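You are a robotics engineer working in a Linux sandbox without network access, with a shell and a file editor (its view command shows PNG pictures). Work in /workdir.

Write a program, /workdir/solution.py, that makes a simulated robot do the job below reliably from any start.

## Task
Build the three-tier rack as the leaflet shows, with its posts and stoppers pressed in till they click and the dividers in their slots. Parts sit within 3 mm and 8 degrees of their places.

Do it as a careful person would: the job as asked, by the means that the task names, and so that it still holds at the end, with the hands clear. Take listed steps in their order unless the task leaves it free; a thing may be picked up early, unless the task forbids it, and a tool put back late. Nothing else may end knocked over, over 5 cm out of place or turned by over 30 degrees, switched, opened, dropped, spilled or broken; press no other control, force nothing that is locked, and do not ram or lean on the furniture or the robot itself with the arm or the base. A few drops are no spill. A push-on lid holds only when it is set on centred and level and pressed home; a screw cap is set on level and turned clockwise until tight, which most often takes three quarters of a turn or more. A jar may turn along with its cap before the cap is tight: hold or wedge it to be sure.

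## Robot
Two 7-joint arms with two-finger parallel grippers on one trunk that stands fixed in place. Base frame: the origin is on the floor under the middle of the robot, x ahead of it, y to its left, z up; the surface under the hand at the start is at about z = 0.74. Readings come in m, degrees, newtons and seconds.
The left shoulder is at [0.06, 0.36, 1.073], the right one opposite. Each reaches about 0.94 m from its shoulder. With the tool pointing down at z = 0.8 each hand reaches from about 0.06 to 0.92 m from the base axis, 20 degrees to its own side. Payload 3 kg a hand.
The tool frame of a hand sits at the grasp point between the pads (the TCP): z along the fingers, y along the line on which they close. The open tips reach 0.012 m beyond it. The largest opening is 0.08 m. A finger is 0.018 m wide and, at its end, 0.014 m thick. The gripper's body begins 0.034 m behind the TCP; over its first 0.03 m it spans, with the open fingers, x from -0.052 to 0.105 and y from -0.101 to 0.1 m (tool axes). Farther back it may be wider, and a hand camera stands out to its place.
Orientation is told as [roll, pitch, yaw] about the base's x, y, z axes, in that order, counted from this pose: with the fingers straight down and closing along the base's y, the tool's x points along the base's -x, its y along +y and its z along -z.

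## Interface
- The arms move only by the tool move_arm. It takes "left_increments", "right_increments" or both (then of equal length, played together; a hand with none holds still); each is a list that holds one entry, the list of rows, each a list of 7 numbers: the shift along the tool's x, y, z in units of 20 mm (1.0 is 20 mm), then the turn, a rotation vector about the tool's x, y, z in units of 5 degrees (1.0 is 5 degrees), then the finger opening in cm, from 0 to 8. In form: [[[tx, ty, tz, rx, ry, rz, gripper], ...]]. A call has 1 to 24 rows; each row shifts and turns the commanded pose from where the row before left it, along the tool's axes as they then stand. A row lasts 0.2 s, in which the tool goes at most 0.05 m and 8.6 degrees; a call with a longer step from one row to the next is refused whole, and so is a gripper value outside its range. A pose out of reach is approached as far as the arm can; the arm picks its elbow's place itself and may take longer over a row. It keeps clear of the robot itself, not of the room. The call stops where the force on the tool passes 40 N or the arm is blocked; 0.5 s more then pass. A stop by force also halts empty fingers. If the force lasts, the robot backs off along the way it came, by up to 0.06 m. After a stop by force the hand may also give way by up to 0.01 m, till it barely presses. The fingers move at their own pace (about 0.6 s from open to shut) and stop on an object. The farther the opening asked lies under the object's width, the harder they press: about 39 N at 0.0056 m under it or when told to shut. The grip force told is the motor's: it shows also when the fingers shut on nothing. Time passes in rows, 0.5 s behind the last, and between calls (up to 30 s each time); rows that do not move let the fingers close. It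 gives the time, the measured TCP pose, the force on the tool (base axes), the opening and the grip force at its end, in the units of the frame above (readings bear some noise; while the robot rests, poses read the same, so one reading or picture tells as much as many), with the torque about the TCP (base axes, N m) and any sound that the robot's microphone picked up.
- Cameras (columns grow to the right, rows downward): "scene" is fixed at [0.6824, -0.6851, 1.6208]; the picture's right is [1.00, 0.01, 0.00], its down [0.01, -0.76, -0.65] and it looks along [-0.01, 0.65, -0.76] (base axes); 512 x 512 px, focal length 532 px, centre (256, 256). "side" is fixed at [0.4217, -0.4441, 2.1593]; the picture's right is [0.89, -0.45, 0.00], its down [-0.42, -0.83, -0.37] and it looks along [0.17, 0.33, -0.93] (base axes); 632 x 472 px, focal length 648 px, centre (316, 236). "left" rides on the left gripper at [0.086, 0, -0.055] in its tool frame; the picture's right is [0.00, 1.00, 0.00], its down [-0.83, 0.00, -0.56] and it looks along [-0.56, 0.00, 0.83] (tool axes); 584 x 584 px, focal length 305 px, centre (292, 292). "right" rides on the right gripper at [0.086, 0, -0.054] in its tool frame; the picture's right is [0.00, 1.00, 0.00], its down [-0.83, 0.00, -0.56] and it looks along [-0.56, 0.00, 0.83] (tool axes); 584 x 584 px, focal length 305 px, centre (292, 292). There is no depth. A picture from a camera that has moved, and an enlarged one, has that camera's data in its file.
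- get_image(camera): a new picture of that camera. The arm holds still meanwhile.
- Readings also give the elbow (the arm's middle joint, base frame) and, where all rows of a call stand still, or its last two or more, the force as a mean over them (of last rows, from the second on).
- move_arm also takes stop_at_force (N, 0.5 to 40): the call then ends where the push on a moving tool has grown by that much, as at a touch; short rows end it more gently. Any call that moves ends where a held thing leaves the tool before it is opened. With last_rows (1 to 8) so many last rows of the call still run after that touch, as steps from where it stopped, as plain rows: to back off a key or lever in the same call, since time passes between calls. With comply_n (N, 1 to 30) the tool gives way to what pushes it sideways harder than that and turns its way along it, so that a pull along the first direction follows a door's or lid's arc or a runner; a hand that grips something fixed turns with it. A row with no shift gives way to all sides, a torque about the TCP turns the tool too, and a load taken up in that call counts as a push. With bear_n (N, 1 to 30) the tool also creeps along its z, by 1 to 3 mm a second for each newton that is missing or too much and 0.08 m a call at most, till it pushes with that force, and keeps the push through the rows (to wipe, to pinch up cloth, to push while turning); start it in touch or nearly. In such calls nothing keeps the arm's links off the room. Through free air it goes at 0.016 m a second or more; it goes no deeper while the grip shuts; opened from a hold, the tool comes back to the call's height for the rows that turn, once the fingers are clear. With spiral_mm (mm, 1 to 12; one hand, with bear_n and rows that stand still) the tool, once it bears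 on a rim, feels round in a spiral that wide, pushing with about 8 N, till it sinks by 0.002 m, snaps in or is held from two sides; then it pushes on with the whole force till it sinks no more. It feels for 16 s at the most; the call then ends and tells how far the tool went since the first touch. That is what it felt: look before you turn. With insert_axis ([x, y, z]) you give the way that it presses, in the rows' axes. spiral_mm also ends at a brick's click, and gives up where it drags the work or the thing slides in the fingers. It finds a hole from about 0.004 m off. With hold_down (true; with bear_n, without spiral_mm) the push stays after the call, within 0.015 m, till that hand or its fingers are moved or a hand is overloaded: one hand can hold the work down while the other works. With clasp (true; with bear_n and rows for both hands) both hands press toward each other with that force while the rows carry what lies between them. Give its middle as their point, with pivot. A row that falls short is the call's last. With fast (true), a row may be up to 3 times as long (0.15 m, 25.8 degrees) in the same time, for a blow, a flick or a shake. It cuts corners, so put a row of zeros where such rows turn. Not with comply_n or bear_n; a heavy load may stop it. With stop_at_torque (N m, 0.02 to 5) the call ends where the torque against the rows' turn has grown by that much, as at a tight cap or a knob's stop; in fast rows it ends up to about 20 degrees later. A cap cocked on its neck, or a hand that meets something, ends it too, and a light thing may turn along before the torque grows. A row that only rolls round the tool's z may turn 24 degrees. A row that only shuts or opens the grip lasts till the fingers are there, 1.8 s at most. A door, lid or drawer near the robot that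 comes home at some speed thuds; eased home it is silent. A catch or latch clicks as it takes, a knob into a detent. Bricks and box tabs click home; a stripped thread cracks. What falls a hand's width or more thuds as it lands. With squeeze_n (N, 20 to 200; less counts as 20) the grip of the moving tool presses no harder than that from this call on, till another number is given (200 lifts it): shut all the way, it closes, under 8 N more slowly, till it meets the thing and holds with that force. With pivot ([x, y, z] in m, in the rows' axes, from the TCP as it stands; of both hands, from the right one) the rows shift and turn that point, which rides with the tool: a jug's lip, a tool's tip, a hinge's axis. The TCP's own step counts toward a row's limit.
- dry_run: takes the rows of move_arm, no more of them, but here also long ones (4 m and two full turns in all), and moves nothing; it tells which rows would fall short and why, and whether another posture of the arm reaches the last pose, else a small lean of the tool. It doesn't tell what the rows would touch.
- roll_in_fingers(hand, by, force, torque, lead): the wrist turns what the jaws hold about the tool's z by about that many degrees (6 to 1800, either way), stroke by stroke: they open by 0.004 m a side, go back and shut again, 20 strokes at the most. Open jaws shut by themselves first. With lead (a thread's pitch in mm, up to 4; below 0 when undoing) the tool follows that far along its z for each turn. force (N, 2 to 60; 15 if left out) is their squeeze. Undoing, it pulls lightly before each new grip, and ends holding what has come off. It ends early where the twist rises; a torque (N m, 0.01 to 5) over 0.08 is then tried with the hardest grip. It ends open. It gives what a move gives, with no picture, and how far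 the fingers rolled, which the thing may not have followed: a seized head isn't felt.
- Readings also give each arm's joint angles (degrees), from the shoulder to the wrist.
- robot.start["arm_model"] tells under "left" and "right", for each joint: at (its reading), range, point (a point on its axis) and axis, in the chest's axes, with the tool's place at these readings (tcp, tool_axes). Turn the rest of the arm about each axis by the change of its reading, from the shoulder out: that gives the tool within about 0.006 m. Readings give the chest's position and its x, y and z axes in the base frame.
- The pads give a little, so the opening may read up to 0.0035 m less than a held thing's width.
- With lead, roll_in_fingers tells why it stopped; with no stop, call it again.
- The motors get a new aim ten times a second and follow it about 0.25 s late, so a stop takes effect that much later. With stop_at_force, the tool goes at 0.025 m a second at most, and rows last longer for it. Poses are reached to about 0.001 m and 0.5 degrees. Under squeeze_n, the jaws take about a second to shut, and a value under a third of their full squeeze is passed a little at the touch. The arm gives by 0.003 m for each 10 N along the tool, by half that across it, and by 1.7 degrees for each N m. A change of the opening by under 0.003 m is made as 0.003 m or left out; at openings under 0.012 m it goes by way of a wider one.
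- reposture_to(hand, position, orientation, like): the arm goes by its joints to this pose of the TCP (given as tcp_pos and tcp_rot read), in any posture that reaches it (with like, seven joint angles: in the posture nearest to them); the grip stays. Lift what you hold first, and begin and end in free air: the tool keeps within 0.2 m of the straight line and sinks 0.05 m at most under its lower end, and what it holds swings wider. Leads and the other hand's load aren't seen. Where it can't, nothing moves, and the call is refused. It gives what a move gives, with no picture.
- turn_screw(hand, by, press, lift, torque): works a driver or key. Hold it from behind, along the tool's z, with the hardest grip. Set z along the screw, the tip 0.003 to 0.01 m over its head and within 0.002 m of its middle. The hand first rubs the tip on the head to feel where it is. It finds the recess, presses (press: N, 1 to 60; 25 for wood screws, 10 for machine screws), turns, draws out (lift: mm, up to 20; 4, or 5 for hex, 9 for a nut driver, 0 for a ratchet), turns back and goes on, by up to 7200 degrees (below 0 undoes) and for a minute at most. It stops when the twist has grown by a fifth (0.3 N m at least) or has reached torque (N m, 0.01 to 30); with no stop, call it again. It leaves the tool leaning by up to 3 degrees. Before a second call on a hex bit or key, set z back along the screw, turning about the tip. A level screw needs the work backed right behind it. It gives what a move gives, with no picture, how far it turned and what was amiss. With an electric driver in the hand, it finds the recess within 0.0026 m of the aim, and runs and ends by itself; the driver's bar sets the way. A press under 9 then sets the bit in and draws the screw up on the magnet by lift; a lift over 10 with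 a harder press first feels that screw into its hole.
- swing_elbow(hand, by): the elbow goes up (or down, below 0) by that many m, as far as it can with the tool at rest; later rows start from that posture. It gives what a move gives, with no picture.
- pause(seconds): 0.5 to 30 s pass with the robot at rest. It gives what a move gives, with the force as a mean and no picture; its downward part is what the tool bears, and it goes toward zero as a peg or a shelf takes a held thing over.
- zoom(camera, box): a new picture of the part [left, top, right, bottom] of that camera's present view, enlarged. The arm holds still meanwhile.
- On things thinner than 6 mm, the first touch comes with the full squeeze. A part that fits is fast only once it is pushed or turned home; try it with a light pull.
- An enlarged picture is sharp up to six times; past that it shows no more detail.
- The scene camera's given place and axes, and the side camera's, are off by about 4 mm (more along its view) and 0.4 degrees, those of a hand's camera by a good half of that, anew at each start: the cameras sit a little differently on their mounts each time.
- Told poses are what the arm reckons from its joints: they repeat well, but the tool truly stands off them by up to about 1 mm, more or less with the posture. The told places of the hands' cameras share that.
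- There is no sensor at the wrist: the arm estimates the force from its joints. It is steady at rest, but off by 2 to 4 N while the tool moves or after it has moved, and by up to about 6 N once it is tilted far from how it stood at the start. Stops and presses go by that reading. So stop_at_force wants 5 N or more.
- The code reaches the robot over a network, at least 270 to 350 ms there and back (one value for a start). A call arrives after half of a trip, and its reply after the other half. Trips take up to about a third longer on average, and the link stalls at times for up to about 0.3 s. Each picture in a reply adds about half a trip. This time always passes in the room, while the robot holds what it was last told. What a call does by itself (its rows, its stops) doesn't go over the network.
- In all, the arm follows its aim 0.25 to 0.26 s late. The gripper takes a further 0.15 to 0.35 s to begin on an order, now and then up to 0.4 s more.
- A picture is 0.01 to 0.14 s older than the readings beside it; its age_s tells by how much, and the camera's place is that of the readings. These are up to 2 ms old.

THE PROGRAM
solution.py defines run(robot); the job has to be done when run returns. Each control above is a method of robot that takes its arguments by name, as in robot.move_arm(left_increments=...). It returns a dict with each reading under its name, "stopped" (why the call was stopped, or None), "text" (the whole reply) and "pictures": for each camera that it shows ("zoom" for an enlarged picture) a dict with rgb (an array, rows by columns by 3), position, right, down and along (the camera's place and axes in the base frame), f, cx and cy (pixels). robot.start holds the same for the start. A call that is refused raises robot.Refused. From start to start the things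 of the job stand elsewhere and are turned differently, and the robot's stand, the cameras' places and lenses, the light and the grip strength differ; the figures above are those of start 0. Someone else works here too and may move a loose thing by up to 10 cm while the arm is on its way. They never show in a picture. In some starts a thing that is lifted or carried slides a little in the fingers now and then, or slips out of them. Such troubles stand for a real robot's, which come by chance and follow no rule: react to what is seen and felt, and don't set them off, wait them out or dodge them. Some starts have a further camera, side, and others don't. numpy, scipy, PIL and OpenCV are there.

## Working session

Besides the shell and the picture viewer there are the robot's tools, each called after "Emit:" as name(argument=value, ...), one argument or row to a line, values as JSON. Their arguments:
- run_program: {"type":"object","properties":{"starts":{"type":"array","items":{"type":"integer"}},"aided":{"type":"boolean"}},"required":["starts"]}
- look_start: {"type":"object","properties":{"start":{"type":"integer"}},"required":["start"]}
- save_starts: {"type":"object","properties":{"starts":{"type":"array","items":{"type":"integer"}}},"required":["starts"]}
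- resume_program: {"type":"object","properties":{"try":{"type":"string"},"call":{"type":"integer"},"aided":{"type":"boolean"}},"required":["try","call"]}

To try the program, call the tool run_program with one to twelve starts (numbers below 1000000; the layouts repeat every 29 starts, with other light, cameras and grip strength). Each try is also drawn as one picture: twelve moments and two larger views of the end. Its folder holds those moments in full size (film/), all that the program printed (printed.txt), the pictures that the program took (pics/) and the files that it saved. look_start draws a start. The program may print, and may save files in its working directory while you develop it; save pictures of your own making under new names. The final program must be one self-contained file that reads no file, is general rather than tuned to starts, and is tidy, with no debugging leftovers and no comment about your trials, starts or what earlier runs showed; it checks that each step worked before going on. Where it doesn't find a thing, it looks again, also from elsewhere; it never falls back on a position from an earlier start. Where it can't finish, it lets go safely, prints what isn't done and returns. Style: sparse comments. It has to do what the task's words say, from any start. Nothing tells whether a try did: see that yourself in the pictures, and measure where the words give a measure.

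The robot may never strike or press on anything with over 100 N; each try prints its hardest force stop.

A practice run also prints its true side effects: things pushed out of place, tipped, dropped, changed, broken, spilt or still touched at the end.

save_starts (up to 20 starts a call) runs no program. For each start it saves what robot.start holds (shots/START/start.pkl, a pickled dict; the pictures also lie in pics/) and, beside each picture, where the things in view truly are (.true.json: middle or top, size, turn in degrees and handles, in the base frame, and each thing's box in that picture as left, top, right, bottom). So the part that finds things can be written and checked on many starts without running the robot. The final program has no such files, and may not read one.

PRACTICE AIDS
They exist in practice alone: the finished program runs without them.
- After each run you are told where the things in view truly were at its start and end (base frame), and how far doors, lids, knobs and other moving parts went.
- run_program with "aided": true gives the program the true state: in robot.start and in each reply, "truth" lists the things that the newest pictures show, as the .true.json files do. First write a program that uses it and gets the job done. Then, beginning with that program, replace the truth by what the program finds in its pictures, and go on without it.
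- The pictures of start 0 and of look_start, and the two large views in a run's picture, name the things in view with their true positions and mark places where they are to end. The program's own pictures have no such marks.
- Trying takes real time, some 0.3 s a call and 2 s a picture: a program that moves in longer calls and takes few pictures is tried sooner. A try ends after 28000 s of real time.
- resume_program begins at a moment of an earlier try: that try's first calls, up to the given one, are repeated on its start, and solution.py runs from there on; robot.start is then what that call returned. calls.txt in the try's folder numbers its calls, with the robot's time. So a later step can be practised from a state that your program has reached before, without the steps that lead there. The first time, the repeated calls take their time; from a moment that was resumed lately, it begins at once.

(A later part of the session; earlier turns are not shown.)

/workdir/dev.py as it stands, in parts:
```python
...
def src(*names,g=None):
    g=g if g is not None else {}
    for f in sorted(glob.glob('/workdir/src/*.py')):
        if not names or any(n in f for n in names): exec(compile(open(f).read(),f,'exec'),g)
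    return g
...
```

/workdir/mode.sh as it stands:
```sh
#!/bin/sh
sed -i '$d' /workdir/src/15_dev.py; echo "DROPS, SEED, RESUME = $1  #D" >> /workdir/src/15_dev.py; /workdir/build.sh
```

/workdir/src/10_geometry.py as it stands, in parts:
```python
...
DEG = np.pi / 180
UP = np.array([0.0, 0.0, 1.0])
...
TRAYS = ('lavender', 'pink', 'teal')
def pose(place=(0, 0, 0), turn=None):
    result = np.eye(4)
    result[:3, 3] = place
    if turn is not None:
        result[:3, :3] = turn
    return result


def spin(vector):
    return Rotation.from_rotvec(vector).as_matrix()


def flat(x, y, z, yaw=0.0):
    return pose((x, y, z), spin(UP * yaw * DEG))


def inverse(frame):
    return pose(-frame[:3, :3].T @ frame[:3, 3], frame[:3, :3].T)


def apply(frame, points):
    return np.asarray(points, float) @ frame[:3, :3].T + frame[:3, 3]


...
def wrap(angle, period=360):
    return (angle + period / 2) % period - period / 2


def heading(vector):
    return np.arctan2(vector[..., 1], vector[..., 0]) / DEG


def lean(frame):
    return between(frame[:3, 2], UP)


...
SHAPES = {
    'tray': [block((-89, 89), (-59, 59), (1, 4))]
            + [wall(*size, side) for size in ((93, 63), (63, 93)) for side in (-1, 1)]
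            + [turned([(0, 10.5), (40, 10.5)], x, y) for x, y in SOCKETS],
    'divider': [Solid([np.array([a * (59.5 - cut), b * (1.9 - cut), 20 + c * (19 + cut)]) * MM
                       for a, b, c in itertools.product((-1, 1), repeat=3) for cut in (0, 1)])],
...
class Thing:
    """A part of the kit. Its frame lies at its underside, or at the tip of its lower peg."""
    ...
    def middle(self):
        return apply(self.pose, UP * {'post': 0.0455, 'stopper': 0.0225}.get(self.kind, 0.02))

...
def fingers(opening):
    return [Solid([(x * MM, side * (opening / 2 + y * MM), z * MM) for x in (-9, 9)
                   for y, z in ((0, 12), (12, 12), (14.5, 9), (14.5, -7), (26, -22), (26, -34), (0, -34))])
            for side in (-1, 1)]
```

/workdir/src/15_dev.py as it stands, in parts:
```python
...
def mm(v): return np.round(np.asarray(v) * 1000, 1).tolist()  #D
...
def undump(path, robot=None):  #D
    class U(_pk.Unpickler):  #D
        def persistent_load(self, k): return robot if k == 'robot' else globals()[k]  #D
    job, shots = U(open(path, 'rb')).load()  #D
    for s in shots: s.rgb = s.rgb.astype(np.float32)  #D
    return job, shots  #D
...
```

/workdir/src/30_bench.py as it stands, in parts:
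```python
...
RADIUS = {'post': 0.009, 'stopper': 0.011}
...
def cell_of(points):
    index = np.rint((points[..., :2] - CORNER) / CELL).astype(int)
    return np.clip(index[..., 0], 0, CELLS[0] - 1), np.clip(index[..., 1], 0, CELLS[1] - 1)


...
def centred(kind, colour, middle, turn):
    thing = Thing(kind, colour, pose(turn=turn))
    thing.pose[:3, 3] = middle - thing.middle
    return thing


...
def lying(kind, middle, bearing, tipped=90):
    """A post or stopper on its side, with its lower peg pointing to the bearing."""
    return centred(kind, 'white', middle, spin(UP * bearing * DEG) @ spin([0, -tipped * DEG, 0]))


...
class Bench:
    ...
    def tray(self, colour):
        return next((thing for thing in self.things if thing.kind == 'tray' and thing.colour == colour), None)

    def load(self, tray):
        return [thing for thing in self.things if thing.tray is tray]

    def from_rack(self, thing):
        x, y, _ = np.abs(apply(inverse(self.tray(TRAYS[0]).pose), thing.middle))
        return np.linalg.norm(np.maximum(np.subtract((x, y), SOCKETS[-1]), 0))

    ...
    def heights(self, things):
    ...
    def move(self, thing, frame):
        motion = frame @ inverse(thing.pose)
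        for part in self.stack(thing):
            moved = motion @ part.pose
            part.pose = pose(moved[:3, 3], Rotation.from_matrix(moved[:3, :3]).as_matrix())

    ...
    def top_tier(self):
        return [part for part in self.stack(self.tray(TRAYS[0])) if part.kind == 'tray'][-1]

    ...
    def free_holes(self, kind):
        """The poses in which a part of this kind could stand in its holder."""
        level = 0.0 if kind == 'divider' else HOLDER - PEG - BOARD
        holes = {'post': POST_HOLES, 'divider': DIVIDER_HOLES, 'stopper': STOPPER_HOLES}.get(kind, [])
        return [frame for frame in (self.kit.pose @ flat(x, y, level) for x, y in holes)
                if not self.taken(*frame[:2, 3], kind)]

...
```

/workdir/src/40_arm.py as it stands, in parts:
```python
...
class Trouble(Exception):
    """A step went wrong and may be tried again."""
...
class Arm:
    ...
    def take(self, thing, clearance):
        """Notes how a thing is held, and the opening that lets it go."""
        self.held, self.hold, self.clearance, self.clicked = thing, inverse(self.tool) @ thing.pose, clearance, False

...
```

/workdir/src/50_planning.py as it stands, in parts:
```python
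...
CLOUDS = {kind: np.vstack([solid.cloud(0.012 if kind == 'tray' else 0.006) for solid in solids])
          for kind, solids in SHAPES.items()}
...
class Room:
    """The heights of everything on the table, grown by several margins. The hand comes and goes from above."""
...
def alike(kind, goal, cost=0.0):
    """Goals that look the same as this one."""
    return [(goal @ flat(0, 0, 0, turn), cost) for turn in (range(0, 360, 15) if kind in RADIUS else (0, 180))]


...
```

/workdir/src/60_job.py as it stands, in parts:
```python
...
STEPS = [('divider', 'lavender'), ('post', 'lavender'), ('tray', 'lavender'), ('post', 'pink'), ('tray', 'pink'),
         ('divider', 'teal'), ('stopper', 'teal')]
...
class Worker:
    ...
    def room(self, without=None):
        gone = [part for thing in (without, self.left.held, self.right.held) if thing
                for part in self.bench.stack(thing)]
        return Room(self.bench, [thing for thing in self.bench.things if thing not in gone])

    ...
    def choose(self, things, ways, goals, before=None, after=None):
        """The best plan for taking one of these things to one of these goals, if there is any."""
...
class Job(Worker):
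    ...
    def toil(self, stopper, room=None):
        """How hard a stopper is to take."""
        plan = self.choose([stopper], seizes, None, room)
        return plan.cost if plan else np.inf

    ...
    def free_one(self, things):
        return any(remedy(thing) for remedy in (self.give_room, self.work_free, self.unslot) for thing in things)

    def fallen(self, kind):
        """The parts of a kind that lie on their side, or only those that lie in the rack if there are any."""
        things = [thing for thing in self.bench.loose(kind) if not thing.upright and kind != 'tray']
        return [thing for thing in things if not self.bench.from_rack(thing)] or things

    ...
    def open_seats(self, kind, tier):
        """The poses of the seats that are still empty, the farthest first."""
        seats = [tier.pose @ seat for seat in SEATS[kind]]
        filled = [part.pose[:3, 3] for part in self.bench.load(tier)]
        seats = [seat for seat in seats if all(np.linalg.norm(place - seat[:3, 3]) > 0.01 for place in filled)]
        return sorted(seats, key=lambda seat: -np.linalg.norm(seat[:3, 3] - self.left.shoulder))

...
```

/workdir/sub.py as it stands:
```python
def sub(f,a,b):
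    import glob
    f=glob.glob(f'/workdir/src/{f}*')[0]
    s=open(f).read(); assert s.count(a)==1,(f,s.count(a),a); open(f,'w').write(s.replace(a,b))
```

```bash
cd /workdir; cat src/50_planning*
```

```text
BODY = np.vstack([solid.cloud(0.01) for solid in PALM + WRIST[:2]] + [solid.cloud(0.014) for solid in WRIST[2:]])
FINGERS = np.array([solid.cloud(0.003) for solid in fingers(0.0)])
CLOUDS = {kind: np.vstack([solid.cloud(0.012 if kind == 'tray' else 0.006) for solid in solids])
          for kind, solids in SHAPES.items()}
PITCHES = (0, -12, 12, -22, 22, -30, 30, -38, 38, -45, 45)
SLACK = 5 * MM
LIFT = 0.02
LIKENESS = np.array([20, 20, 20, 0.05, 0, 0.05])


def finger_cloud(opening, stride=1):
    shift = np.multiply.outer(opening, [[0, 0.5, 0]])
    return np.concatenate([FINGERS[0, ::stride] - shift, FINGERS[1, ::stride] + shift], -2)


def hand_cloud(opening, held=None, hold=None):
    return np.vstack([BODY, finger_cloud(opening, 5)] + ([apply(hold, CLOUDS[held.kind])] if held else []))


def carried(stances, cloud):
    tools = frames(stances)
    return cloud @ tools[:, :3, :3].transpose(0, 2, 1) + tools[:, None, :3, 3]


class Room:
    """The heights of everything on the table, grown by several margins. The hand comes and goes from above."""

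    def __init__(self, bench, things):
        self.top = bench.heights(things)
        unknown = np.abs(FLOOR[..., 1] - bench.kit.pose[1, 3]) > 0.43 if bench.kit else True
        self.tight = cv2.dilate(self.top, disc(0.002))
        # A fingertip may brush a loose stopper, which gives way.
        fixed = bench.heights([thing for thing in things if thing not in bench.loose('stopper')])
        self.firm = np.maximum(cv2.dilate(fixed, disc(0.002)), cv2.erode(self.top, disc(0.002)))
        self.snug = cv2.dilate(self.top, disc(0.006))
        self.wide = cv2.dilate(np.maximum(self.top, np.float32(TABLE + 0.1) * unknown), disc(0.018))
        # A lost tray may lie on top of anything.
        self.wide += 0.08 * bool(bench.kit and bench.missing('tray'))
        self.broad = cv2.dilate(self.top, np.ones((61, 61), np.uint8))
        self.known = {}

    @staticmethod
    def sunk(level, points):
        return (level[cell_of(points)] - points[..., 2]).max(-1)

    def clears(self, arm, stances):
        """At which of these stances the forearm keeps off everything."""
        return self.sunk(self.broad, arm.forearm(stances)) < -0.07

    def sift(self, arm, stances, openings, costs, slack):
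        """The numbers of the stances that pass a quick test for room, the cheapest first."""
        order = np.argsort(costs)[:np.isfinite(costs).sum()]
        for batch in np.split(order, range(60, len(order), 300)) if len(order) else ():
            tips = carried(stances[batch], finger_cloud(openings[batch], 13))
            depth = np.maximum(self.sunk(self.firm, tips), self.sunk(self.snug, carried(stances[batch], BODY[::9])))
            yield from batch[(depth < slack) & self.clears(arm, stances[batch])]

    def crowding(self, stance, opening):
        """How far the hand has to be raised from a stance so as not to touch, and how cramped it then is."""
        key = (opening, *np.rint(stance * (1e4, 1e4, 1e4, 5, 5, 5)))
            tips, body = carried(stance, finger_cloud(opening))[0], carried(stance, BODY)[0]
            rise = max(self.sunk(self.firm, tips) + 0.8 * MM, self.sunk(self.snug, body) + 3 * MM, 0)
            self.known[key] = rise, (300 * rise + 2 * (self.sunk(self.tight, tips) > rise)
                                     + 0.4 * ramp(self.sunk(self.snug, tips) - rise, 0, 0.006)
                                     + 0.8 * ramp(self.sunk(self.wide, body) - rise, -0.012, 0.02))

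    def in_sight(self, camera, point):
        line = point + unit(camera - point) * np.arange(0.03, np.linalg.norm(camera - point), 0.005)[:, None]
        return self.sunk(self.tight, line) < 0

    def route(self, arm, start, goal, cloud, level=False):
        """The corners of a path that goes up, across within reach, and down."""
        path = paced([start, goal], 0.01, 3)
        if len(path) <= 3:
            return [path]
        along = np.linspace(0, 1, len(path))
        if not level:
            path[:, 5] *= 1 - ramp(abs(goal[3] - start[3]), 40, 120) * np.minimum(1.3 * np.sin(np.pi * along), 1)
        low, free = path[:, 2].copy(), ramp(np.minimum(along, 1 - along) * len(path), 0, 4)
        gaps = np.abs(along[:, None] - along) * len(path)
        for _ in range(4):
            stretch, roll, bend, *_ = arm.posture(path)
            # A straight wrist could flip over, so the hand points more nearly down there.
            straight = np.maximum(ramp(bend, 16, 8), ramp(roll, 100, 130)) * (not level)
            path[:, 5] *= 1 - 0.5 * np.max(straight - 0.12 * gaps, axis=1) * free
            excess = np.max(np.maximum(stretch - 0.695, 0) - 0.004 * gaps, axis=1) * free
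            path[:, :2] -= 1.1 * excess[:, None] * unit(path[:, :2] - arm.shoulder[:2])
            need = path[:, 2] + np.maximum(self.sunk(self.wide, carried(path, cloud)) + LIFT,
                                           self.sunk(self.broad, arm.forearm(path)) + 0.08)
            need = np.maximum(np.max(need - 0.012 * np.maximum(gaps - 2, 0), axis=1), low)
            path[:, 2] = np.minimum(np.maximum.accumulate(need), np.maximum.accumulate(need[::-1])[::-1])
        return [np.array([start, path[0]]), path, np.array([path[-1], goal])]


def sweep(legs, step):
    """Rows' stances along the legs of a route, which keep its corners."""
    pieces = [paced(leg, step)[1:] for leg in legs if np.abs(leg[-1] - leg[0]).max() > 1e-5]
    return np.vstack([legs[0][:1], *pieces, legs[-1][-1:]])


def backed(stance, distance):
    """A stance drawn back along the fingers."""
    return stance - np.pad(distance * frames(stance)[0, :3, 2], (0, 3))


def pinches(frame, points, opening, pitches=PITCHES):
    """Grips that close along a frame's y at these points of it (mm, with a cost), either way round."""
    for (*point, cost), turn, pitch in itertools.product(points, (0, 180), pitches):
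        yield stance_of(frame @ frames([*np.multiply(point, MM), turn, 0, pitch])[0], 0.0), opening, cost


def overhang(pitch):
    """How far the fingers reach below the grasp point."""
    return 0.012 * np.cos(pitch * DEG) + 0.009 * abs(np.sin(pitch * DEG))


def fan(thing, points, yaws, opening):
    """Grips on a round part at these points and yaws at every pitch, with the fingertips above its underside."""
    for ((x, y, z), cost), yaw, pitch in itertools.product(points, yaws, PITCHES):
        rise = 0 if thing.upright else max(overhang(pitch) + 1.6 * MM - RADIUS[thing.kind], 0)
        yield np.array([x, y, z + rise, yaw, 0, pitch]), opening, cost


def grips(thing):
    """Ways to take hold of a thing that leave it as it lies: the stance, the opening and a cost."""
    if thing.kind == 'tray':
        for turn, wall, cost in ((0, 61.5, 0), (180, 61.5, 0), (90, 91.5, 0.4), (270, 91.5, 0.4)):
            for opening in (0.022,) if lean(thing.pose) < 5 else (0.03, 0.04, 0.05):
                point = (0, wall, 30, cost + 20 * (opening - 0.022))
                yield from pinches(thing.pose @ flat(0, 0, 0, turn), [point], opening)
    elif thing.kind == 'divider':
        yield from pinches(thing.pose, [(x, 0, 32, abs(x) / 40) for x in range(-30, 31, 15)], 0.02)
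    else:
        heights = {('post', True): ((69, 0), (74, 0.3)), ('post', False): ((62, 0), (50, 0.3), (72, 0.4), (40, 1)),
                   ('stopper', True): ((28, 0), (31, 0.5)),
                   ('stopper', False): ((24, 0), (27, 0.15), (29, 0.4), (31, 0.8))}[thing.kind, thing.upright]
        bearing = heading(thing.pose[:3, 2])
        yield from fan(thing, [(apply(thing.pose, UP * height * MM), cost) for height, cost in heights],
                       range(0, 360, 15) if thing.upright else (bearing, bearing + 180), 2 * RADIUS[thing.kind] + 0.014)


def seizes(thing):
    """Grips on a part that only have to get it off its place. A stopper may turn between the pads."""
    if thing.upright or thing.kind == 'tray':
        yield from grips(thing)
    elif thing.kind == 'divider':
        face = thing.pose @ pose(0.02 * UP, spin([-np.sign(thing.pose[2, 1]) * 90 * DEG, 0, 0]))
        for (opening, cost), pitch in itertools.product(((0.05, 0), (0.046, 1)), PITCHES[:7]):
            points = [(side * x, 0, overhang(pitch) / MM - 2, cost + abs(x - 40) / 20 + abs(pitch) / 12)
                      for side in (-1, 1) for x in (30, 40, 50)]
            yield from pinches(face, points, opening, [pitch])
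    else:
        middle, bearing = thing.middle, heading(thing.pose[:3, 2])
        offsets = (-0.005, 0, 0.005) if thing.kind == 'stopper' else np.arange(-0.04, 0.041, 0.01)
        for turn in range(0, 360, 15 if thing.kind == 'stopper' else 180):
            frame = flat(*middle, bearing + turn)
            slope = (frame[:3, 0] @ thing.pose[:3, 2]) * thing.pose[2, 2]
            across = apply(inverse(frame) @ thing.pose, CLOUDS[thing.kind])[:, 1]
            awkward = np.interp(abs(wrap(turn, 180)), (0, 15, 30, 45, 60, 75, 90), (0, 0.9, 2.2, 5, 5.5, 3.5, 0.5))
            awkward *= 1 + 3 * max(thing.pose[2, 2], 0)
            for play, cost in ((0.011, awkward), (0.005, awkward + 0.5)):
                points = [(apply(frame, (x, (across.min() + across.max()) / 2, slope * x)),
                           cost + 0.6 * abs(x) / offsets[-1]) for x in offsets]
                yield from fan(thing, points, [bearing + turn], np.ptp(across) + play)


def presses(thing):
    """Ways to rest the shut fingers on a part that lies: the stances and their costs."""
    cloud, long = apply(thing.pose, CLOUDS[thing.kind]), thing.pose[:3, 0 if thing.kind == 'divider' else 2]
    turns = np.array([(0, 0, 0, yaw, 0, pitch) for yaw in range(0, 360, 15) for pitch in PITCHES], float)
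    edges = np.column_stack([-0.009 * np.sign(turns[:, 5]), np.tile((0, 0.012), (len(turns), 1))])
    turns[:, :3] = -(frames(turns)[:, :3, :3] @ edges[..., None])[..., 0]
    stances, costs = [], []
    alongs = (0, -0.006, 0.006) if thing.kind == 'stopper' else (0, -0.02, 0.02, -0.035, 0.035)
    for along, aside in itertools.product(alongs, (0, -0.004, 0.004)):
        point = thing.middle + along * long + aside * unit(np.cross(UP, long))
        point[2] = cloud[np.linalg.norm(cloud[:, :2] - point[:2], axis=1) < 0.01, 2].max()
        stances.append(turns + np.pad(point, (0, 3)))
        costs.append(np.full(len(turns), 30 * abs(along) + 200 * abs(aside)))
    return np.vstack(stances), np.concatenate(costs)


def dragged(arm, thing, shift, room):
    """The cost and the stance of the best press with which an arm can drag a part this far."""
    stances, costs = presses(thing)
    stances, shift = arm.unwound(stances), np.pad(shift, (0, 3))
    costs = costs + np.maximum(arm.strain(stances, 0.05), arm.strain(stances + shift, 0.05))
    best = np.inf, None
    for k in room.sift(arm, stances, np.zeros(len(costs)), costs, MM):
        if costs[k] >= best[0]:
            break
        path = paced([stances[k], stances[k] + shift], 0.015)
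        rise, cost = np.max([room.crowding(stance, 0.0) for stance in path], axis=0)
        if rise < MM and costs[k] + cost < best[0] and room.clears(arm, path).all():
            best = costs[k] + cost, stances[k]
    return best


def towed(arm, posts, shift, before, after):
    """The cost and the stance of the best grip from the side on one of these posts, to slide the rack this far."""
    stances = arm.unwound(np.array([(*post.middle, yaw, 0, pitch) for post in posts
                                    for yaw in range(0, 360, 10) for pitch in (65, 75, 85)]))
    shift = np.pad(shift, (0, 3))
    costs = np.maximum(arm.strain(stances, 0.1), arm.strain(stances + shift, 0.1))
    for k in np.argsort(costs)[:np.isfinite(costs).sum()]:
        ends = np.array([stances[k], backed(stances[k], 0.06)])
        if all(room.sunk(room.snug, carried(way, BODY)).max() < -6 * MM and room.clears(arm, way).all()
               and np.isfinite(arm.strain(way)).all() for room, way in ((before, ends), (after, ends + shift))):
            return costs[k], stances[k]
    return np.inf, None


def squared(thing, yaw):
    """The pose that a round part takes when the pads turn it square to them."""
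    if thing.upright:
        return thing.pose @ flat(0, 0, 0, yaw - heading(thing.pose[:3, 0]))
    bearing = heading(-thing.pose[:3, 2])
    return lying(thing.kind, thing.middle, bearing + wrap(yaw - bearing, 180), lean(thing.pose)).pose


def alike(kind, goal, cost=0.0):
    """Goals that look the same as this one."""
    return [(goal @ flat(0, 0, 0, turn), cost) for turn in (range(0, 360, 15) if kind in RADIUS else (0, 180))]


def setting(arm, hold, opening, goals, room, yaw, limit=np.inf, slack=0.0):
    """The cost, stance and goal of the best way to set down what is held like this."""
    targets, costs = (np.array(values) for values in zip(*goals))
    stances = arm.unwound(stance_of(targets @ inverse(hold), 0.0))
    costs = costs + arm.strain(stances, 0.06) + np.abs(stances[:, 3] - yaw) / 300
    best = limit, None, None
    for k in room.sift(arm, stances, np.full(len(goals), opening), np.where(costs < limit, costs, np.inf), slack):
        if costs[k] >= best[0]:
            break
        rise, cost = room.crowding(stances[k], opening)
        if rise <= slack and costs[k] + cost + 1000 * rise < best[0]:
            best = costs[k] + cost + 1000 * rise, stances[k], targets[k]
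    return best


@dataclass
class Plan:
    cost: float
    arm: Arm
    thing: Thing
    ways: object
    pick: np.ndarray
    opening: float
    goals: list


def planned(arm, thing, ways, goals, before, after, near=None, limit=np.inf, extra=0.0):
    """The best of these ways for an arm to take a thing in one room, and to set it at one of the goals in another."""
    picks, openings, costs = (np.array(values) for values in zip(*ways(thing)))
    picks = arm.unwound(picks)
    costs = costs + extra + arm.strain(picks, 0.1 if thing.kind == 'post' else 0.05)
    if near is not None:
        costs = costs + np.minimum(np.abs(picks - near) @ LIKENESS, 1.5)
    for failed in thing.failed:
        costs = costs + 3 * ramp(np.abs(picks - failed) @ LIKENESS, 2, 0)
    best, least = None, min(cost for _, cost in goals) if goals else 0
    for k in before.sift(arm, picks, openings, costs, SLACK):
        if costs[k] + least >= limit:
            break
        rise, cost = before.crowding(picks[k], openings[k])
        pick, cost = raised(picks[k], rise), costs[k] + cost if rise < SLACK else np.inf
        if cost + least >= limit:
            continue
        if goals:
            turns = thing.kind in RADIUS and abs(frames(pick)[0, :3, 1] @ thing.pose[:3, 2]) < 0.77
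            hold = inverse(frames(pick)[0]) @ (squared(thing, pick[3]) if turns else thing.pose)
            rest, place, _ = setting(arm, hold, openings[k], goals, after, pick[3], limit - cost)
            cost = np.inf if place is None else cost + rest
        if cost < limit:
            best, limit = Plan(cost, arm, thing, ways, pick, openings[k], goals), cost
    return best


def handover(giver, goals, room):
    """How a divider held by its edges can pass to the other hand: both stances, and its pose in that hand."""
    taker, body = giver.other, PALM + WRIST + fingers(0.056)
    reach = np.vstack([hand_cloud(0.02) - UP * back for back in (0, 0.02, 0.05)])
    holds = []
    for hold in (giver.hold, giver.hold @ pose(0.04 * UP, DOWN)):
        for stance, opening, cost in grips(Thing('divider', 'yellow', np.eye(4))):
            grip = frames(stance)[0]
            points = apply(hold @ grip, reach)
            gap = min((points @ solid.planes[:, :3].T + solid.planes[:, 3]).max(1).min() for solid in body)
            if gap > 5 * MM:
                cost += setting(taker, inverse(grip), opening, goals, room, 0.0)[0] + 2 * ramp(gap, 0.015, 0.005)
                holds.append((hold @ grip, inverse(grip), cost))
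    best, limit = None, np.inf
    for x, z, yaw, roll in itertools.product((0.5, 0.58), (1.0, 1.15) * bool(holds), range(0, 360, 30), (-45, 45)):
        mine = giver.unwound(np.array([x, 0, z, yaw, roll, 0.0]))
        tools = frames(mine)[0] @ np.array([entry[0] for entry in holds])
        stances = taker.unwound(stance_of(tools, 0.0))
        costs = giver.strain(mine) + taker.strain(stances) + [entry[2] for entry in holds] + 2 * z
        costs[tools[:, 2, 2] > -0.4] = np.inf
        k = np.argmin(costs)
        if costs[k] < limit:
            hands = [apply(tool, hand_cloud(0.06)) for tool in (frames(mine)[0], tools[k])]
            apart = np.linalg.norm(giver.forearm(mine)[0][:, None] - taker.forearm(stances[k])[0], axis=2).min()
            if (apart > 0.22 and giver.sign * (hands[0][:, 1].mean() - hands[1][:, 1].mean()) > 0.05
                    and room.sunk(room.wide, np.vstack(hands)) < -2 * LIFT):
                best, limit = (mine, stances[k], holds[k][1]), costs[k]
    note('   handover', len(holds), round(float(limit), 2), best and (st(best[0]), st(best[1]), twist(best[2])))  #D
    return best
```

```bash
cd /workdir; grep -v '^      t' runs/037_start178/log.txt | grep -v confirm | grep -v picture | cut -c1-250 | sed -n '/found white post/,$p' | grep -v 'watch\|inspect\|aim\|grip\|down to\|pressed' | head -n 50
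```

```text
   found white post [ 0.7569 -0.0634  0.7618] lean 90
give room white post None
work free white post 11 [(9.8, [-14.1, 14.1]), (9.8, [-19.3, 5.2]), (9.8, [-17.3, 10.0]), (9.9, [-29.0, 7.8]), (10.1, [-26.0, 15.0]), (10.1, [-10.0, 17.3]), (10.1, [-20.0, 0.0]), (10.2, [-30.0, 0.0])]
STEP post lavender [ 0.8097 -0.1554  0.7753]
pick white post at [0.6327 0.1473 0.7965] right cost 9.87 (0.6327 0.1473 0.8200 60.0 0.0 -12.0)
give room white post None
work free white post 11 [(9.8, [-14.1, 14.1]), (9.8, [-17.3, 10.0]), (9.8, [-19.3, 5.2]), (9.9, [-29.0, 7.8]), (10.0, [-26.0, 15.0]), (10.1, [-10.0, 17.3]), (10.1, [-20.0, 0.0]), (10.2, [-30.0, 0.0])]
STEP post lavender [0.813  0.0429 0.7753]
pick white post at [0.6312 0.3031 0.7965] left cost 5.48 (0.6312 0.3031 0.8200 -60.0 0.0 -12.0)
give room white post None
work free white post 11 [(9.8, [-14.1, 14.1]), (9.8, [-19.3, 5.2]), (9.8, [-17.3, 10.0]), (9.9, [-29.0, 7.8]), (10.0, [-26.0, 15.0]), (10.1, [-10.0, 17.3]), (10.2, [-20.0, 0.0]), (10.3, [0.0, 20.0])]
STEP post lavender [ 0.6706 -0.1516  0.7753]
pick white post at [0.5763 0.3026 0.7967] left cost 5.14 (0.5762 0.3026 0.8202 -90.0 0.0 -12.0)
give room white post None
work free white post 11 [(9.8, [-14.1, 14.1]), (9.9, [-17.3, 10.0]), (9.9, [-19.3, 5.2]), (9.9, [-29.0, 7.8]), (10.0, [-26.0, 15.0]), (10.1, [-10.0, 17.3]), (10.2, [-20.0, 0.0]), (10.3, [0.0, 20.0])]
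STEP post lavender [0.6754 0.0464 0.7753]
pick white post at [0.6316 0.2513 0.7967] left cost 4.02 (0.6316 0.2513 0.8202 -60.0 0.0 0.0)
STEP tray lavender [ 0.7412 -0.0533  0.8543]
pick pink tray at [0.7697 0.2144 0.7692] left cost 1.38 (0.7688 0.3059 0.7792 0.5 -0.0 -12.0)
   seated pink tray 650 0.96 [-0.1, -0.2, 0.1, 0.0, 0.0, -0.1]
give room white post None
work free white post 141 [(-5.9, [38.8, -144.9]), (-4.6, [-129.9, 75.0]), (-3.3, [-144.9, -38.8]), (-3.3, [-129.9, -75.0]), (-3.0, [-150.0, 0.0]), (-2.9, [-144.9, 38.8]), (-2.8, [-110.0, 0.0]), (-2.4, [-106.1, -106.1])]
STEP post pink [ 0.8065 -0.1544  0.8804]
pick white post at [0.5767 0.2507 0.7965] left cost 7.81 (0.5767 0.2507 0.8200 -90.0 0.0 -45.0)
give room white post None
work free white post 141 [(-5.9, [38.8, -144.9]), (-4.7, [-129.9, 75.0]), (-3.4, [-129.9, -75.0]), (-3.3, [-144.9, -38.8]), (-3.1, [-150.0, 0.0]), (-3.0, [-110.0, 0.0]), (-2.9, [-144.9, 38.8]), (-2.6, [-106.1, -106.1])]
STEP post pink [0.8137 0.0425 0.8803]
pick white post at [0.6321 0.1992 0.7965] left cost 5.27 (0.6321 0.1993 0.8200 -90.0 0.0 -22.0)
give room white post None
work free white post 141 [(-5.9, [38.8, -144.9]), (-5.2, [-38.8, 144.9]), (-4.7, [-129.9, 75.0]), (-3.4, [-129.9, -75.0]), (-3.3, [-144.9, -38.8]), (-3.1, [-150.0, 0.0]), (-3.0, [-110.0, 0.0]), (-2.9, [-144.9, 38.8])]
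STEP post pink [ 0.669  -0.1508  0.8804]
pick white post at [0.5772 0.1987 0.7968] left cost 5.04 (0.5771 0.1988 0.8203 -90.0 0.0 -22.0)
give room white post None
work free white post 141 [(-5.2, [-38.8, 144.9]), (-4.7, [-129.9, 75.0]), (-3.4, [-129.9, -75.0]), (-3.3, [-144.9, -38.8]), (-3.1, [-150.0, 0.0]), (-3.0, [-144.9, 38.8]), (-3.0, [-110.0, 0.0]), (-2.0, [-106.3, 28.5])]
STEP post pink [0.6753 0.0469 0.8803]
give room white post None
work free white post 141 [(-5.2, [-38.8, 144.9]), (-4.7, [-129.9, 75.0]), (-3.4, [-129.9, -75.0]), (-3.3, [-144.9, -38.8]), (-3.1, [-150.0, 0.0]), (-3.0, [-144.9, 38.8]), (-3.0, [-110.0, 0.0]), (-2.0, [-106.3, 28.5])]
TROUBLE no post can be brought to its place 
give room white post None
work free white post 141 [(-5.2, [-38.8, 144.9]), (-4.7, [-129.9, 75.0]), (-3.4, [-129.9, -75.0]), (-3.3, [-144.9, -38.8]), (-3.1, [-150.0, 0.0]), (-3.0, [-144.9, 38.8]), (-3.0, [-110.0, 0.0]), (-2.0, [-106.3, 28.5])]
STEP post pink [0.6753 0.0469 0.8803]
give room white post None
work free white post 141 [(-5.2, [-38.8, 144.9]), (-4.7, [-129.9, 75.0]), (-3.4, [-129.9, -75.0]), (-3.3, [-144.9, -38.8]), (-3.1, [-150.0, 0.0]), (-3.0, [-144.9, 38.8]), (-3.0, [-110.0, 0.0]), (-2.0, [-106.3, 28.5])]
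TROUBLE no post can be brought to its place 
give room white post None
work free white post 141 [(-5.2, [-38.8, 144.9]), (-4.7, [-129.9, 75.0]), (-3.4, [-129.9, -75.0]), (-3.3, [-144.9, -38.8]), (-3.1, [-150.0, 0.0]), (-3.0, [-144.9, 38.8]), (-3.0, [-110.0, 0.0]), (-2.0, [-106.3, 28.5])]
STEP post pink [0.6753 0.0469 0.8803]
give room white post None
work free white post 141 [(-5.2, [-38.8, 144.9]), (-4.7, [-129.9, 75.0]), (-3.4, [-129.9, -75.0]), (-3.3, [-144.9, -38.8]), (-3.1, [-150.0, 0.0]), (-3.0, [-144.9, 38.8]), (-3.0, [-110.0, 0.0]), (-2.0, [-106.3, 28.5])]
TROUBLE no post can be brought to its place 
```

View /workdir/runs/037_start178/v021_search.jpg

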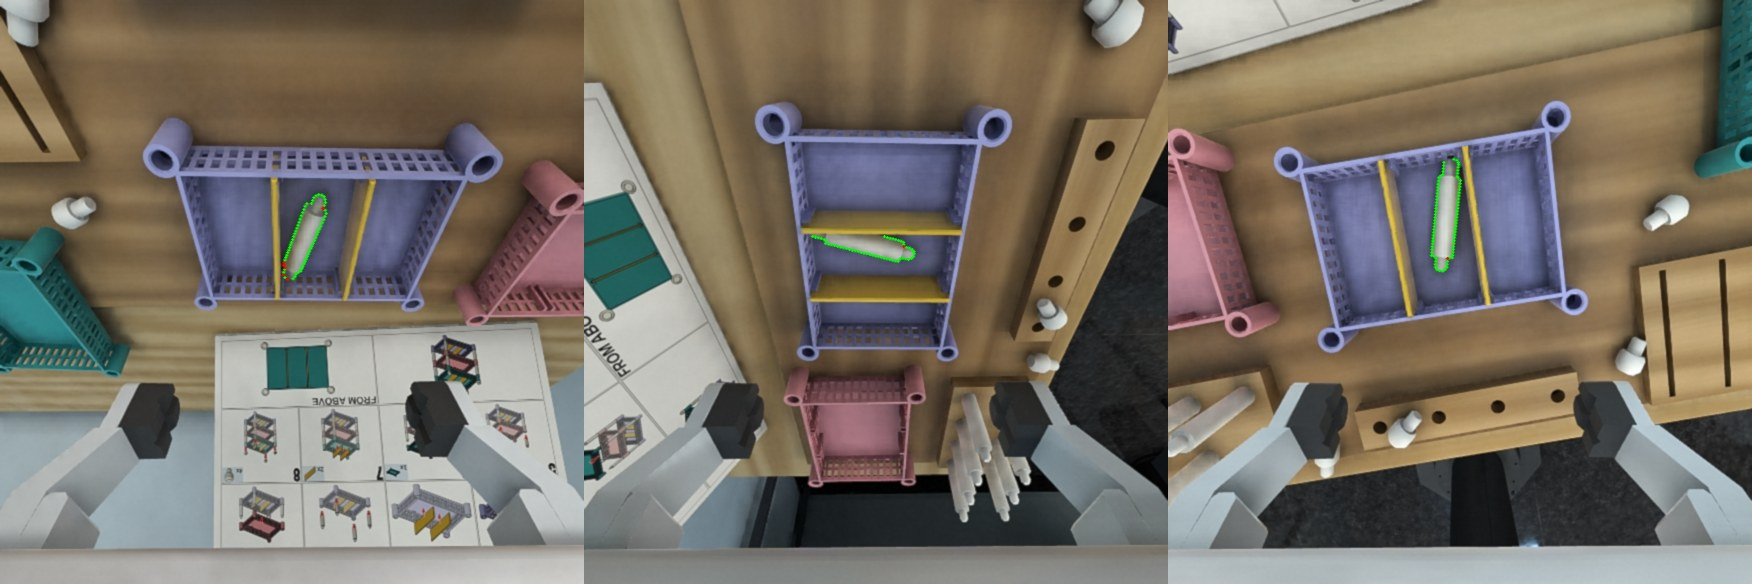

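```bash
cd /workdir; sed -n '/^def fingers/,/^$/p;/^PALM/,/^$/p' src/10_geometry.py; cat dev.py | head -40; cat > t_178.py <<'E'
from dev import *
G=src(); globals().update(G)
job,shots=undump('runs/037_start178/job0576.pkl')
b=job.bench
for p in [t for t in b.things if t.kind=='post' and t.tray]: b.things.remove(p)
post=job.fallen('post')[0]
print(post.middle, heading(post.pose[:3,2]), lean(post.pose))
print('toil',job.toil(post))
ds=[t for t in b.things if t.kind=='divider' and t.tray]
print('holes',len(b.free_holes('divider')))
holes=[g for h in b.free_holes('divider') for g in alike('divider',h)]
for d in ds:
    p=job.choose([d],grips,holes)
    print(d.middle, job.toil(post,job.room(d)), p and p.cost)
print('both',job.toil(post,Room(b,[t for t in b.things if t not in ds])))
E
python3 t_178.py
```

```text
PALM = [block((-20, 20), (-101, 101), (-110, -34)), block((-52, -20), (-17, 17), (-85, -46))]
WRIST = [block((75, 110), (-13, 13), (-84, -50)), block((20, 100), (-13, 13), (-105, -70)),
         turned([(-270, 48), (-110, 48)]), turned([(-160, 30), (-116, 30)], -0.043, 0.043)]

def fingers(opening):
    return [Solid([(x * MM, side * (opening / 2 + y * MM), z * MM) for x in (-9, 9)
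                   for y, z in ((0, 12), (12, 12), (14.5, 9), (14.5, -7), (26, -22), (26, -34), (0, -34))])
            for side in (-1, 1)]
import json,glob,pickle,numpy as np,cv2
from PIL import Image
from vis import load,save
def src(*names,g=None):
    g=g if g is not None else {}
    for f in sorted(glob.glob('/workdir/src/*.py')):
        if not names or any(n in f for n in names): exec(compile(open(f).read(),f,'exec'),g)
    return g
def truth(s):
    th={}
    for f in glob.glob(f'/workdir/shots/{s%29}/pics/*.true.json'):
        for t in json.load(open(f))['things']: th[(t['name'],tuple(t['centre']))]=t
    return list(th.values())
def true_things(G,s):
    out=[]
    for t in truth(s):
        c=t['centre']; n=t['name']
        if 'tray' in n: out.append(G['Thing']('tray',n.split()[0],G['flat'](c[0],c[1],c[2]-.02,t['yaw'])))
        if 'divider' in n: out.append(G['Thing']('divider','yellow',G['flat'](c[0],c[1],c[2]-.02,t['yaw']+90)))
        if 'post' in n: out.append(G['Thing']('post','white',G['flat'](c[0],c[1],c[2]-.0455)))
    return out
def mount(G,s,side):
    d=pickle.load(open(f'/workdir/shots/{s%29}/start.pkl','rb'))
    from scipy.spatial.transform import Rotation as Ro
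    T=G['pose'](d[side+'_tcp_pos'],Ro.from_euler('xyz',d[side+'_tcp_rot'],degrees=True).as_matrix()@G['DOWN'])
    return G['inverse'](T)@G['camera_pose'](d['pictures'][side])
def survey_shots(G,s):
    eyes={k:G['Eye']() for k in('left','right')}; shots=[]
    for f in sorted(glob.glob(f'/workdir/runs/007_start{s}/pics/*.png')):
        if '/000_' in f: continue
        side='left' if 'left' in f else 'right'; p=load(f)
        T=G['camera_pose'](p)@G['inverse'](mount(G,s,side))
        sh=G['Shot'](p,eyes[side],[(T,G['fingers'](0.08)+G['PALM'][:1])]); sh.name=f.split('/')[-1]; shots.append(sh)
    return eyes,shots
def overlay(sh,things,scene,span=None,scale=1):
    im=cv2.resize(np.clip(sh.rgb,0,255).astype(np.uint8),None,fx=scale,fy=scale,interpolation=cv2.INTER_CUBIC)
    for t in things:
        P,px,n=sh.outline(t,scene)
        if span: _,_,off,gr=sh.edges(t,scene,span)
        for i,q in enumerate(px):
[ 0.757  -0.0636  0.7621] 163.69009540447942 90.55324523233887
toil inf
holes 2
[ 0.7427 -0.0238  0.7733] inf 0.4948268091172764
[ 0.7415 -0.0858  0.7733] inf 0.12429176665145167
both 0.6827181576872892
```

```bash
cd /workdir; cp -r src bak/src_e; cat > e1.py <<'E'
from sub import sub
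sub('60', '''        """Takes out a divider if it is what keeps the fingers from a part that fell into its tray."""
        bench = self.bench
        holes = [goal for hole in bench.free_holes('divider') for goal in alike('divider', hole)]
        for divider in [part for part in bench.things if part.kind == 'divider' and part.tray and holes]:
            plan = np.isfinite(self.toil(thing, self.room(divider))) and self.choose([divider], grips, holes)
            if plan:
''', '''        """Takes out a divider to make room round a part that fell into its tray."""
        bench, tier = self.bench, self.bench.top_tier()
        holes = [goal for hole in bench.free_holes('divider') for goal in alike('divider', hole)]
        if bench.from_rack(thing) or thing.middle[2] < tier.pose[2, 3] or not holes:
            return False
        for divider in sorted(bench.load(tier), key=lambda part: np.linalg.norm(part.middle - thing.middle)):
            plan = divider.kind == 'divider' and self.choose([divider], grips, holes)
            if plan:
''')
sub('30', '''    def find_rack(self, shots):
        """Follows the rack, by its top tier, to where it stands now."""
        base, tier = self.tray(TRAYS[0]), self.top_tier()
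''', '''    def move_rack(self, tier, frame):
        base = self.tray(TRAYS[0])
        self.move(base, frame @ inverse(tier.pose) @ base.pose)

    def find_rack(self, shots):
        """Follows the rack, by its top tier, to where it stands now."""
        base, tier = self.tray(TRAYS[0]), self.top_tier()
''')
sub('30', '''            self.move(base, frame @ inverse(former) @ base.pose)
            group''', '''            self.move_rack(tier, frame)
            group''')
sub('30', '''                self.move(base, former @ inverse(tier.pose) @ base.pose)
''', '''                self.move_rack(tier, former)
''')
sub('60', '''        bench.move(tier, frame)
        arm.take(thing, arm.clearance)
''', '''        bench.move_rack(tier, frame)
        arm.take(thing, arm.clearance)
''')
sub('40', '''            raise Trouble(f'the {self.dropped} slipped out')
''', '''            raise Trouble(f'the {self.dropped} slipped out')
        if self.held and self.held.kind == 'post' and self.held.upright and self.width < 0.012:
            slid = POST_SHOULDER - apply(inverse(self.hold), fingers(0)[0].points)[:, 2].min()
            if slid > 0.008:
                self.hold = self.hold @ pose(-slid * UP)
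                raise Trouble(f'the {self.held} has slid down to its pin')
''')
E
python3 e1.py; sed -n '/^TABLE/,/^class Thing/p' src/10_geometry.py | grep -n 'post\|PEG\|TIER\|stopper' ; sed -n '/^class Thing/,$p' src/10_geometry.py; cat t_ring.py
```

```text
5:TIER = 0.105
6:PEG = 0.014
113:    'post': [turned([(0, 5), (1.5, 6), (14, 6)]), turned([(14, 9), (79, 9)]), turned([(79, 5), (88, 5), (91, 3)])],
114:    'stopper': [turned([(0, 5), (1.5, 6), (14, 6)]), turned([(14, 9), (17, 11), (28, 11), (33, 7)])],
class Thing:
    """A part of the kit. Its frame lies at its underside, or at the tip of its lower peg."""

    def __init__(self, kind, colour, frame):
        self.kind, self.colour, self.pose = kind, colour, frame
        self.solids = SHAPES[kind]
        self.tray = None
        self.failed, self.laid = [], False

    @property
    def middle(self):
        return apply(self.pose, UP * {'post': 0.0455, 'stopper': 0.0225}.get(self.kind, 0.02))

    @property
    def upright(self):
        return lean(self.pose) < 40

    def __str__(self):
        return f'{self.colour} {self.kind}'


PALM = [block((-20, 20), (-101, 101), (-110, -34)), block((-52, -20), (-17, 17), (-85, -46))]
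WRIST = [block((75, 110), (-13, 13), (-84, -50)), block((20, 100), (-13, 13), (-105, -70)),
         turned([(-270, 48), (-110, 48)]), turned([(-160, 30), (-116, 30)], -0.043, 0.043)]


def fingers(opening):
    return [Solid([(x * MM, side * (opening / 2 + y * MM), z * MM) for x in (-9, 9)
                   for y, z in ((0, 12), (12, 12), (14.5, 9), (14.5, -7), (26, -22), (26, -34), (0, -34))])
            for side in (-1, 1)]
from dev import *
import time,sys,os
G=src(); globals().update(G)
path=sys.argv[1]; kind=sys.argv[2] if len(sys.argv)>2 else 'stopper'
job,shots=undump('/workdir/'+path); os.chdir('/tmp')
b=job.bench; base=b.tray('lavender'); print('base',base.middle,round(heading(base.pose[:3,0])),'kit',b.kit.pose[:2,3])
for t in b.loose('stopper'): print('loose',t.middle,round(lean(t.pose)),round(heading(-t.pose[:3,2])),apply(inverse(base.pose),t.middle))
for t in b.loose(*COUNTS):
    if t is not base: b.things.remove(t)
hit=[]
G['Worker'].drag=lambda self,*a: hit.append('d')
G['Worker'].slide=lambda self,*a: hit.append('s'); G['Worker'].lose=lambda self,*a: None
room=job.room(); rng=np.random.default_rng(0); t0=time.time()
res={}
for bearing in range(0,360,15):
    row=''
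    for gap in (0,0.012,0.03,0.05):
        hb=rng.uniform(0,360); d=flat(0,0,0,bearing)[:3,0]; rack=Room(b,b.stack(base)).top
        for r in np.arange(0.05,0.3,0.002):
            t=lying(kind,np.append((base.middle+r*d)[:2],BOARD+RADIUS[kind]),hb)
            if (rack[cell_of(apply(t.pose,CLOUDS[kind]))]<0.9).all(): break
        m=base.middle+(r+gap)*d; t=lying(kind,np.append(m[:2],BOARD+RADIUS[kind]),hb)
        under=room.top[cell_of(apply(t.pose,CLOUDS[kind]))]
        if under.max()>BOARD+MM: row+=' '; continue
        b.things.append(t); hit.clear()
        row+='G' if np.isfinite(job.toil(t)) else (hit[0] if job.free_one([t]) else '.')
        b.things.remove(t)
    print(bearing,row,np.round(apply(inverse(b.kit.pose),m)[:2],3),flush=True)
print(time.time()-t0)
```

```bash
cd /workdir; python3 - <<'E'
from sub import sub
sub('40', 'slid = POST_SHOULDER - apply', "slid = SHAPES['post'][1].points[:, 2].max() - apply")
E
awk 'length>120 && !/#D/' src/*.py
cat > t_in.py <<'E'
from dev import *
import time,sys,os,collections
G=src(); globals().update(G)
path=sys.argv[1]; N=int(sys.argv[2]); cases=sys.argv[3:]
job,shots=undump('/workdir/'+path); os.chdir('/tmp')
G['note']=lambda *a: None
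b=job.bench; base=b.tray('lavender'); print('base',base.middle,round(heading(base.pose[:3,0])))
hit=[]
def drag(self,arm,thing,press,shift): hit.append('d'); thing.pose=pose(shift)@thing.pose
def slide(self,arm,grip,opening,shift):
    hit.append('s'); self.bench.move(base,pose(shift)@base.pose)
def lay(self,plan,goals): hit.append('u'); self.bench.things.remove(plan.thing)
W=G['Worker']; W.drag=drag; W.slide=slide; W.lose=lambda self,*a: None; W.pick=lambda self,plan: plan; W.lay=lay
def add(kind,colour,tier,seat):
    t=Thing(kind,colour,tier.pose@seat); t.tray=tier; b.things.append(t); return t
rng=np.random.default_rng(1); p0=base.pose
for case in cases:
  res=collections.Counter(); t0=time.time()
  for n in range(N):
    base.pose=p0; b.things[:]=[base]; kind,colour=STEPS[int(case)]
    for k,(kd,cl) in enumerate(STEPS[:int(case)+1]):
        tier=b.tray(cl); seats=job.open_seats(kd,tier)
        cnt=rng.integers(len(seats)) if k==int(case) else len(seats)
        for s in seats[:cnt]: add(kd,TRAYS[TRAYS.index(cl)+1] if kd=='tray' else 'white',tier,inverse(tier.pose)@s)
    top=b.heights(b.things); z=tier.pose[2,3]+0.004
    while True:
        m=apply(tier.pose,(rng.uniform(-.09,.09),rng.uniform(-.06,.06),0.004+RADIUS.get(kind,0.002))); hb=rng.uniform(0,360)
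        t=lying(kind,m,hb) if kind in RADIUS else centred(kind,'yellow',m,flat(0,0,0,hb)[:3,:3]@spin([90*DEG,0,0]))
        if (top[cell_of(apply(t.pose,CLOUDS[kind]))]<z+0.002).all(): break
    b.things.append(t); hit.clear(); ok=False; loc=apply(inverse(tier.pose),t.middle)[:2]
    for _ in range(8):
        if job.choose([t],seizes,None): ok=True; break
        if not job.free_one([t]): break
    res[''.join(hit)+('G' if ok else '.')]+=1
    if not ok: print('  fail',case,cnt,mm(loc),round(wrap(hb-heading(tier.pose[:3,0]),180)),''.join(hit),mm(apply(inverse(tier.pose),t.middle)[:2]),flush=True)
  print(case,kind,colour,dict(res),round(time.time()-t0),flush=True)
E
(timeout 550 python3 t_in.py runs/037_start178/job0576.pkl 30 1 0 > /tmp/a.txt 2>&1 &  timeout 550 python3 t_in.py runs/037_start178/job0576.pkl 30 3 6 5 > /tmp/b.txt 2>&1; wait); cat /tmp/a.txt /tmp/b.txt
```

```text
base [ 0.7421 -0.0548  0.7693] 89
  fail 1 3 [-11.2, -0.1] 78 dddddddd [-11.2, -0.1]
1 post lavender {'uG': 11, 'udG': 16, 'dG': 2, 'dddddddd.': 1} 68
0 divider lavender {'G': 14, 'udG': 10, 'uG': 4, 'dG': 2} 20
base [ 0.7421 -0.0548  0.7693] 89
3 post pink {'G': 25, 'dG': 5} 9
6 stopper teal {'dG': 21, 'G': 9} 28
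5 divider teal {'uG': 4, 'G': 17, 'dG': 6, 'udG': 3} 16
```

```bash
cd /workdir; python3 - <<'E'
from sub import sub
sub('60', '''    def free_one(self, things):
        return any(remedy(thing) for remedy in (self.give_room, self.work_free, self.unslot) for thing in things)
''', '''    def free_one(self, things, attempt=0):
        remedies = [self.give_room, self.work_free, self.unslot][::-1 if attempt % 3 == 2 else 1]
        return any(remedy(thing) for remedy in remedies for thing in things)
''')
sub('60', '''            for _ in range(8):
                if self.choose(self.fallen(kind), seizes, None) or not self.free_one(self.fallen(kind)):
''', '''            for attempt in range(8):
                if self.choose(self.fallen(kind), seizes, None) or not self.free_one(self.fallen(kind), attempt):
''')
E
cat src/15_dev.py | sed -n '/def resumed/,/^$/p'; awk '$0 ~ /46[0-9]\.|47[0-2]\./' runs/037_start178/calls.txt | cut -c1-140 | head; echo; awk '$0 ~ / 53[5-9]\.| 54[0-2]\./' runs/037_start177/calls.txt | cut -c1-140| head;  ./mode.sh "{}, 0, '/workdir/runs/037_start178'"
```

```text
def resumed(robot):  #D
    if robot.start['t'] < 1: return None  #D
    path = min(_glob.glob(RESUME + '/job*.pkl') + _glob.glob(RESUME + '/trouble*.pkl'), key=lambda p: abs(int(p[-8:-4]) - robot.start['t']))  #D
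    note('resumed', path, robot.start['t'])  #D
    job = undump(path, robot)[0]  #D
    for arm in job.arms: arm.read(robot.start)  #D
    if 'trouble' in path: job.recover(False)  #D
    return job  #D
_SP = {'rng': None, 'hold': None, 'left': None, 'count': 0}  #D
def spoil(arm, rows, options):  #D
    if not DROPS or not arm.held or options or arm.other.opening == 0: return  #D
    if _SP['rng'] is None: _SP['rng'] = np.random.default_rng(int(abs(arm.robot.start['right_tcp_pos'][0]) * 1e4) + SEED)  #D
    if _SP['hold'] is not arm.origin:  #D
        _SP['hold'] = arm.origin; r = _SP['rng']  #D
        _SP['left'] = int(r.integers(4, 24)) if r.random() < DROPS.get(arm.held.kind, 0) and _SP['count'] < DROPS['most'] else None  #D
    if _SP['left'] is not None:  #D
        k = _SP['left']; _SP['left'] -= len(rows)  #D
        if k < len(rows):  #D
            _SP['left'] = None; _SP['count'] += 1; note('SPOIL', arm.held); tail = len(rows) - k  #D
            rows[k + 1:] = [r for r in rows[k + 1:k + 4]] + [[0.0] * 7 for _ in range(4)]  #D
            for r in rows[k:k + 4]: r[6] = min(arm.width * 100 + 1.2, 8)  #D
            del rows[24 * (k // 24 + 1):]  #D
DROPS, SEED, RESUME = {}, 0, ''  #D
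203 460.7 s move_arm
204 463.1 s move_arm
205 464.6 s move_arm
206 466.4 s move_arm
207 469.4 s move_arm
208 471.1 s move_arm

246 536.6 s move_arm
247 538.1 s move_arm
248 539.7 s move_arm
2452 solution.py
```

Emit:
resume_program(
  try="037_start178",
  call=207,
)

```text
start 178: the program ran to its end; ended at 1587 s after 516 calls; force stops 0; side effects: none; picture: runs/038_start178/film.png
truly, at the start (base frame, m): lavender rack tray middle [0.734, -0.05, 0.769], turned -89.0 degrees; pink rack tray middle [0.77, 0.215, 0.769], turned -89.0 degrees; teal rack tray middle [0.853, -0.37, 0.769], turned -5.0 degrees; yellow divider middle [0.618, -0.241, 0.769], turned -89.0 degrees; yellow divider middle [0.619, -0.293, 0.769], turned -89.0 degrees; yellow divider middle [0.619, -0.345, 0.769], turned -89.0 degrees; yellow divider middle [0.62, -0.397, 0.769], turned -89.0 degrees; white rack post middle [0.576, 0.303, 0.796], turned -179.0 degrees; white rack post middle [0.577, 0.251, 0.796], turned -179.0 degrees; white rack post middle [0.577, 0.199, 0.796], turned -179.0 degrees; white rack post middle [0.578, 0.147, 0.796], turned -179.0 degrees; white rack post middle [0.631, 0.304, 0.796], turned -179.0 degrees; white rack post middle [0.632, 0.252, 0.796], turned -179.0 degrees; white rack post middle [0.632, 0.2, 0.796], turned -179.0 degrees; white rack post middle [0.633, 0.148, 0.796], turned -179.0 degrees; white corner stopper middle [0.63, -0.196, 0.76], turned -64.0 degrees
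truly, at the end (base frame, m): lavender rack tray middle [0.733, -0.06, 0.769], turned -92.0 degrees; pink rack tray middle [0.734, -0.059, 0.874], turned -92.0 degrees; teal rack tray middle [0.734, -0.059, 0.979], turned 88.0 degrees; yellow divider middle [0.732, -0.09, 0.773], turned -92.0 degrees; yellow divider middle [0.734, -0.028, 0.773], turned -92.0 degrees; yellow divider middle [0.734, -0.09, 0.983], turned -92.0 degrees; yellow divider middle [0.736, -0.029, 0.983], turned -92.0 degrees; white rack post middle [0.661, -0.156, 0.821], turned -152.0 degrees; white rack post middle [0.806, 0.037, 0.926], turned -77.0 degrees; white rack post middle [0.668, 0.042, 0.926], turned 179.0 degrees; white rack post middle [0.799, -0.161, 0.821], turned -149.0 degrees; white rack post middle [0.806, 0.037, 0.821], turned -153.0 degrees; white rack post middle [0.668, 0.042, 0.821], turned 180.0 degrees; white rack post middle [0.661, -0.156, 0.926], turned -121.0 degrees; white rack post middle [0.799, -0.161, 0.926], turned 164.0 degrees; white corner stopper middle [0.8, -0.161, 1.002], turned 121.0 degrees
Trying again, as the yellow divider is not where it was.
The rack is built.
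```

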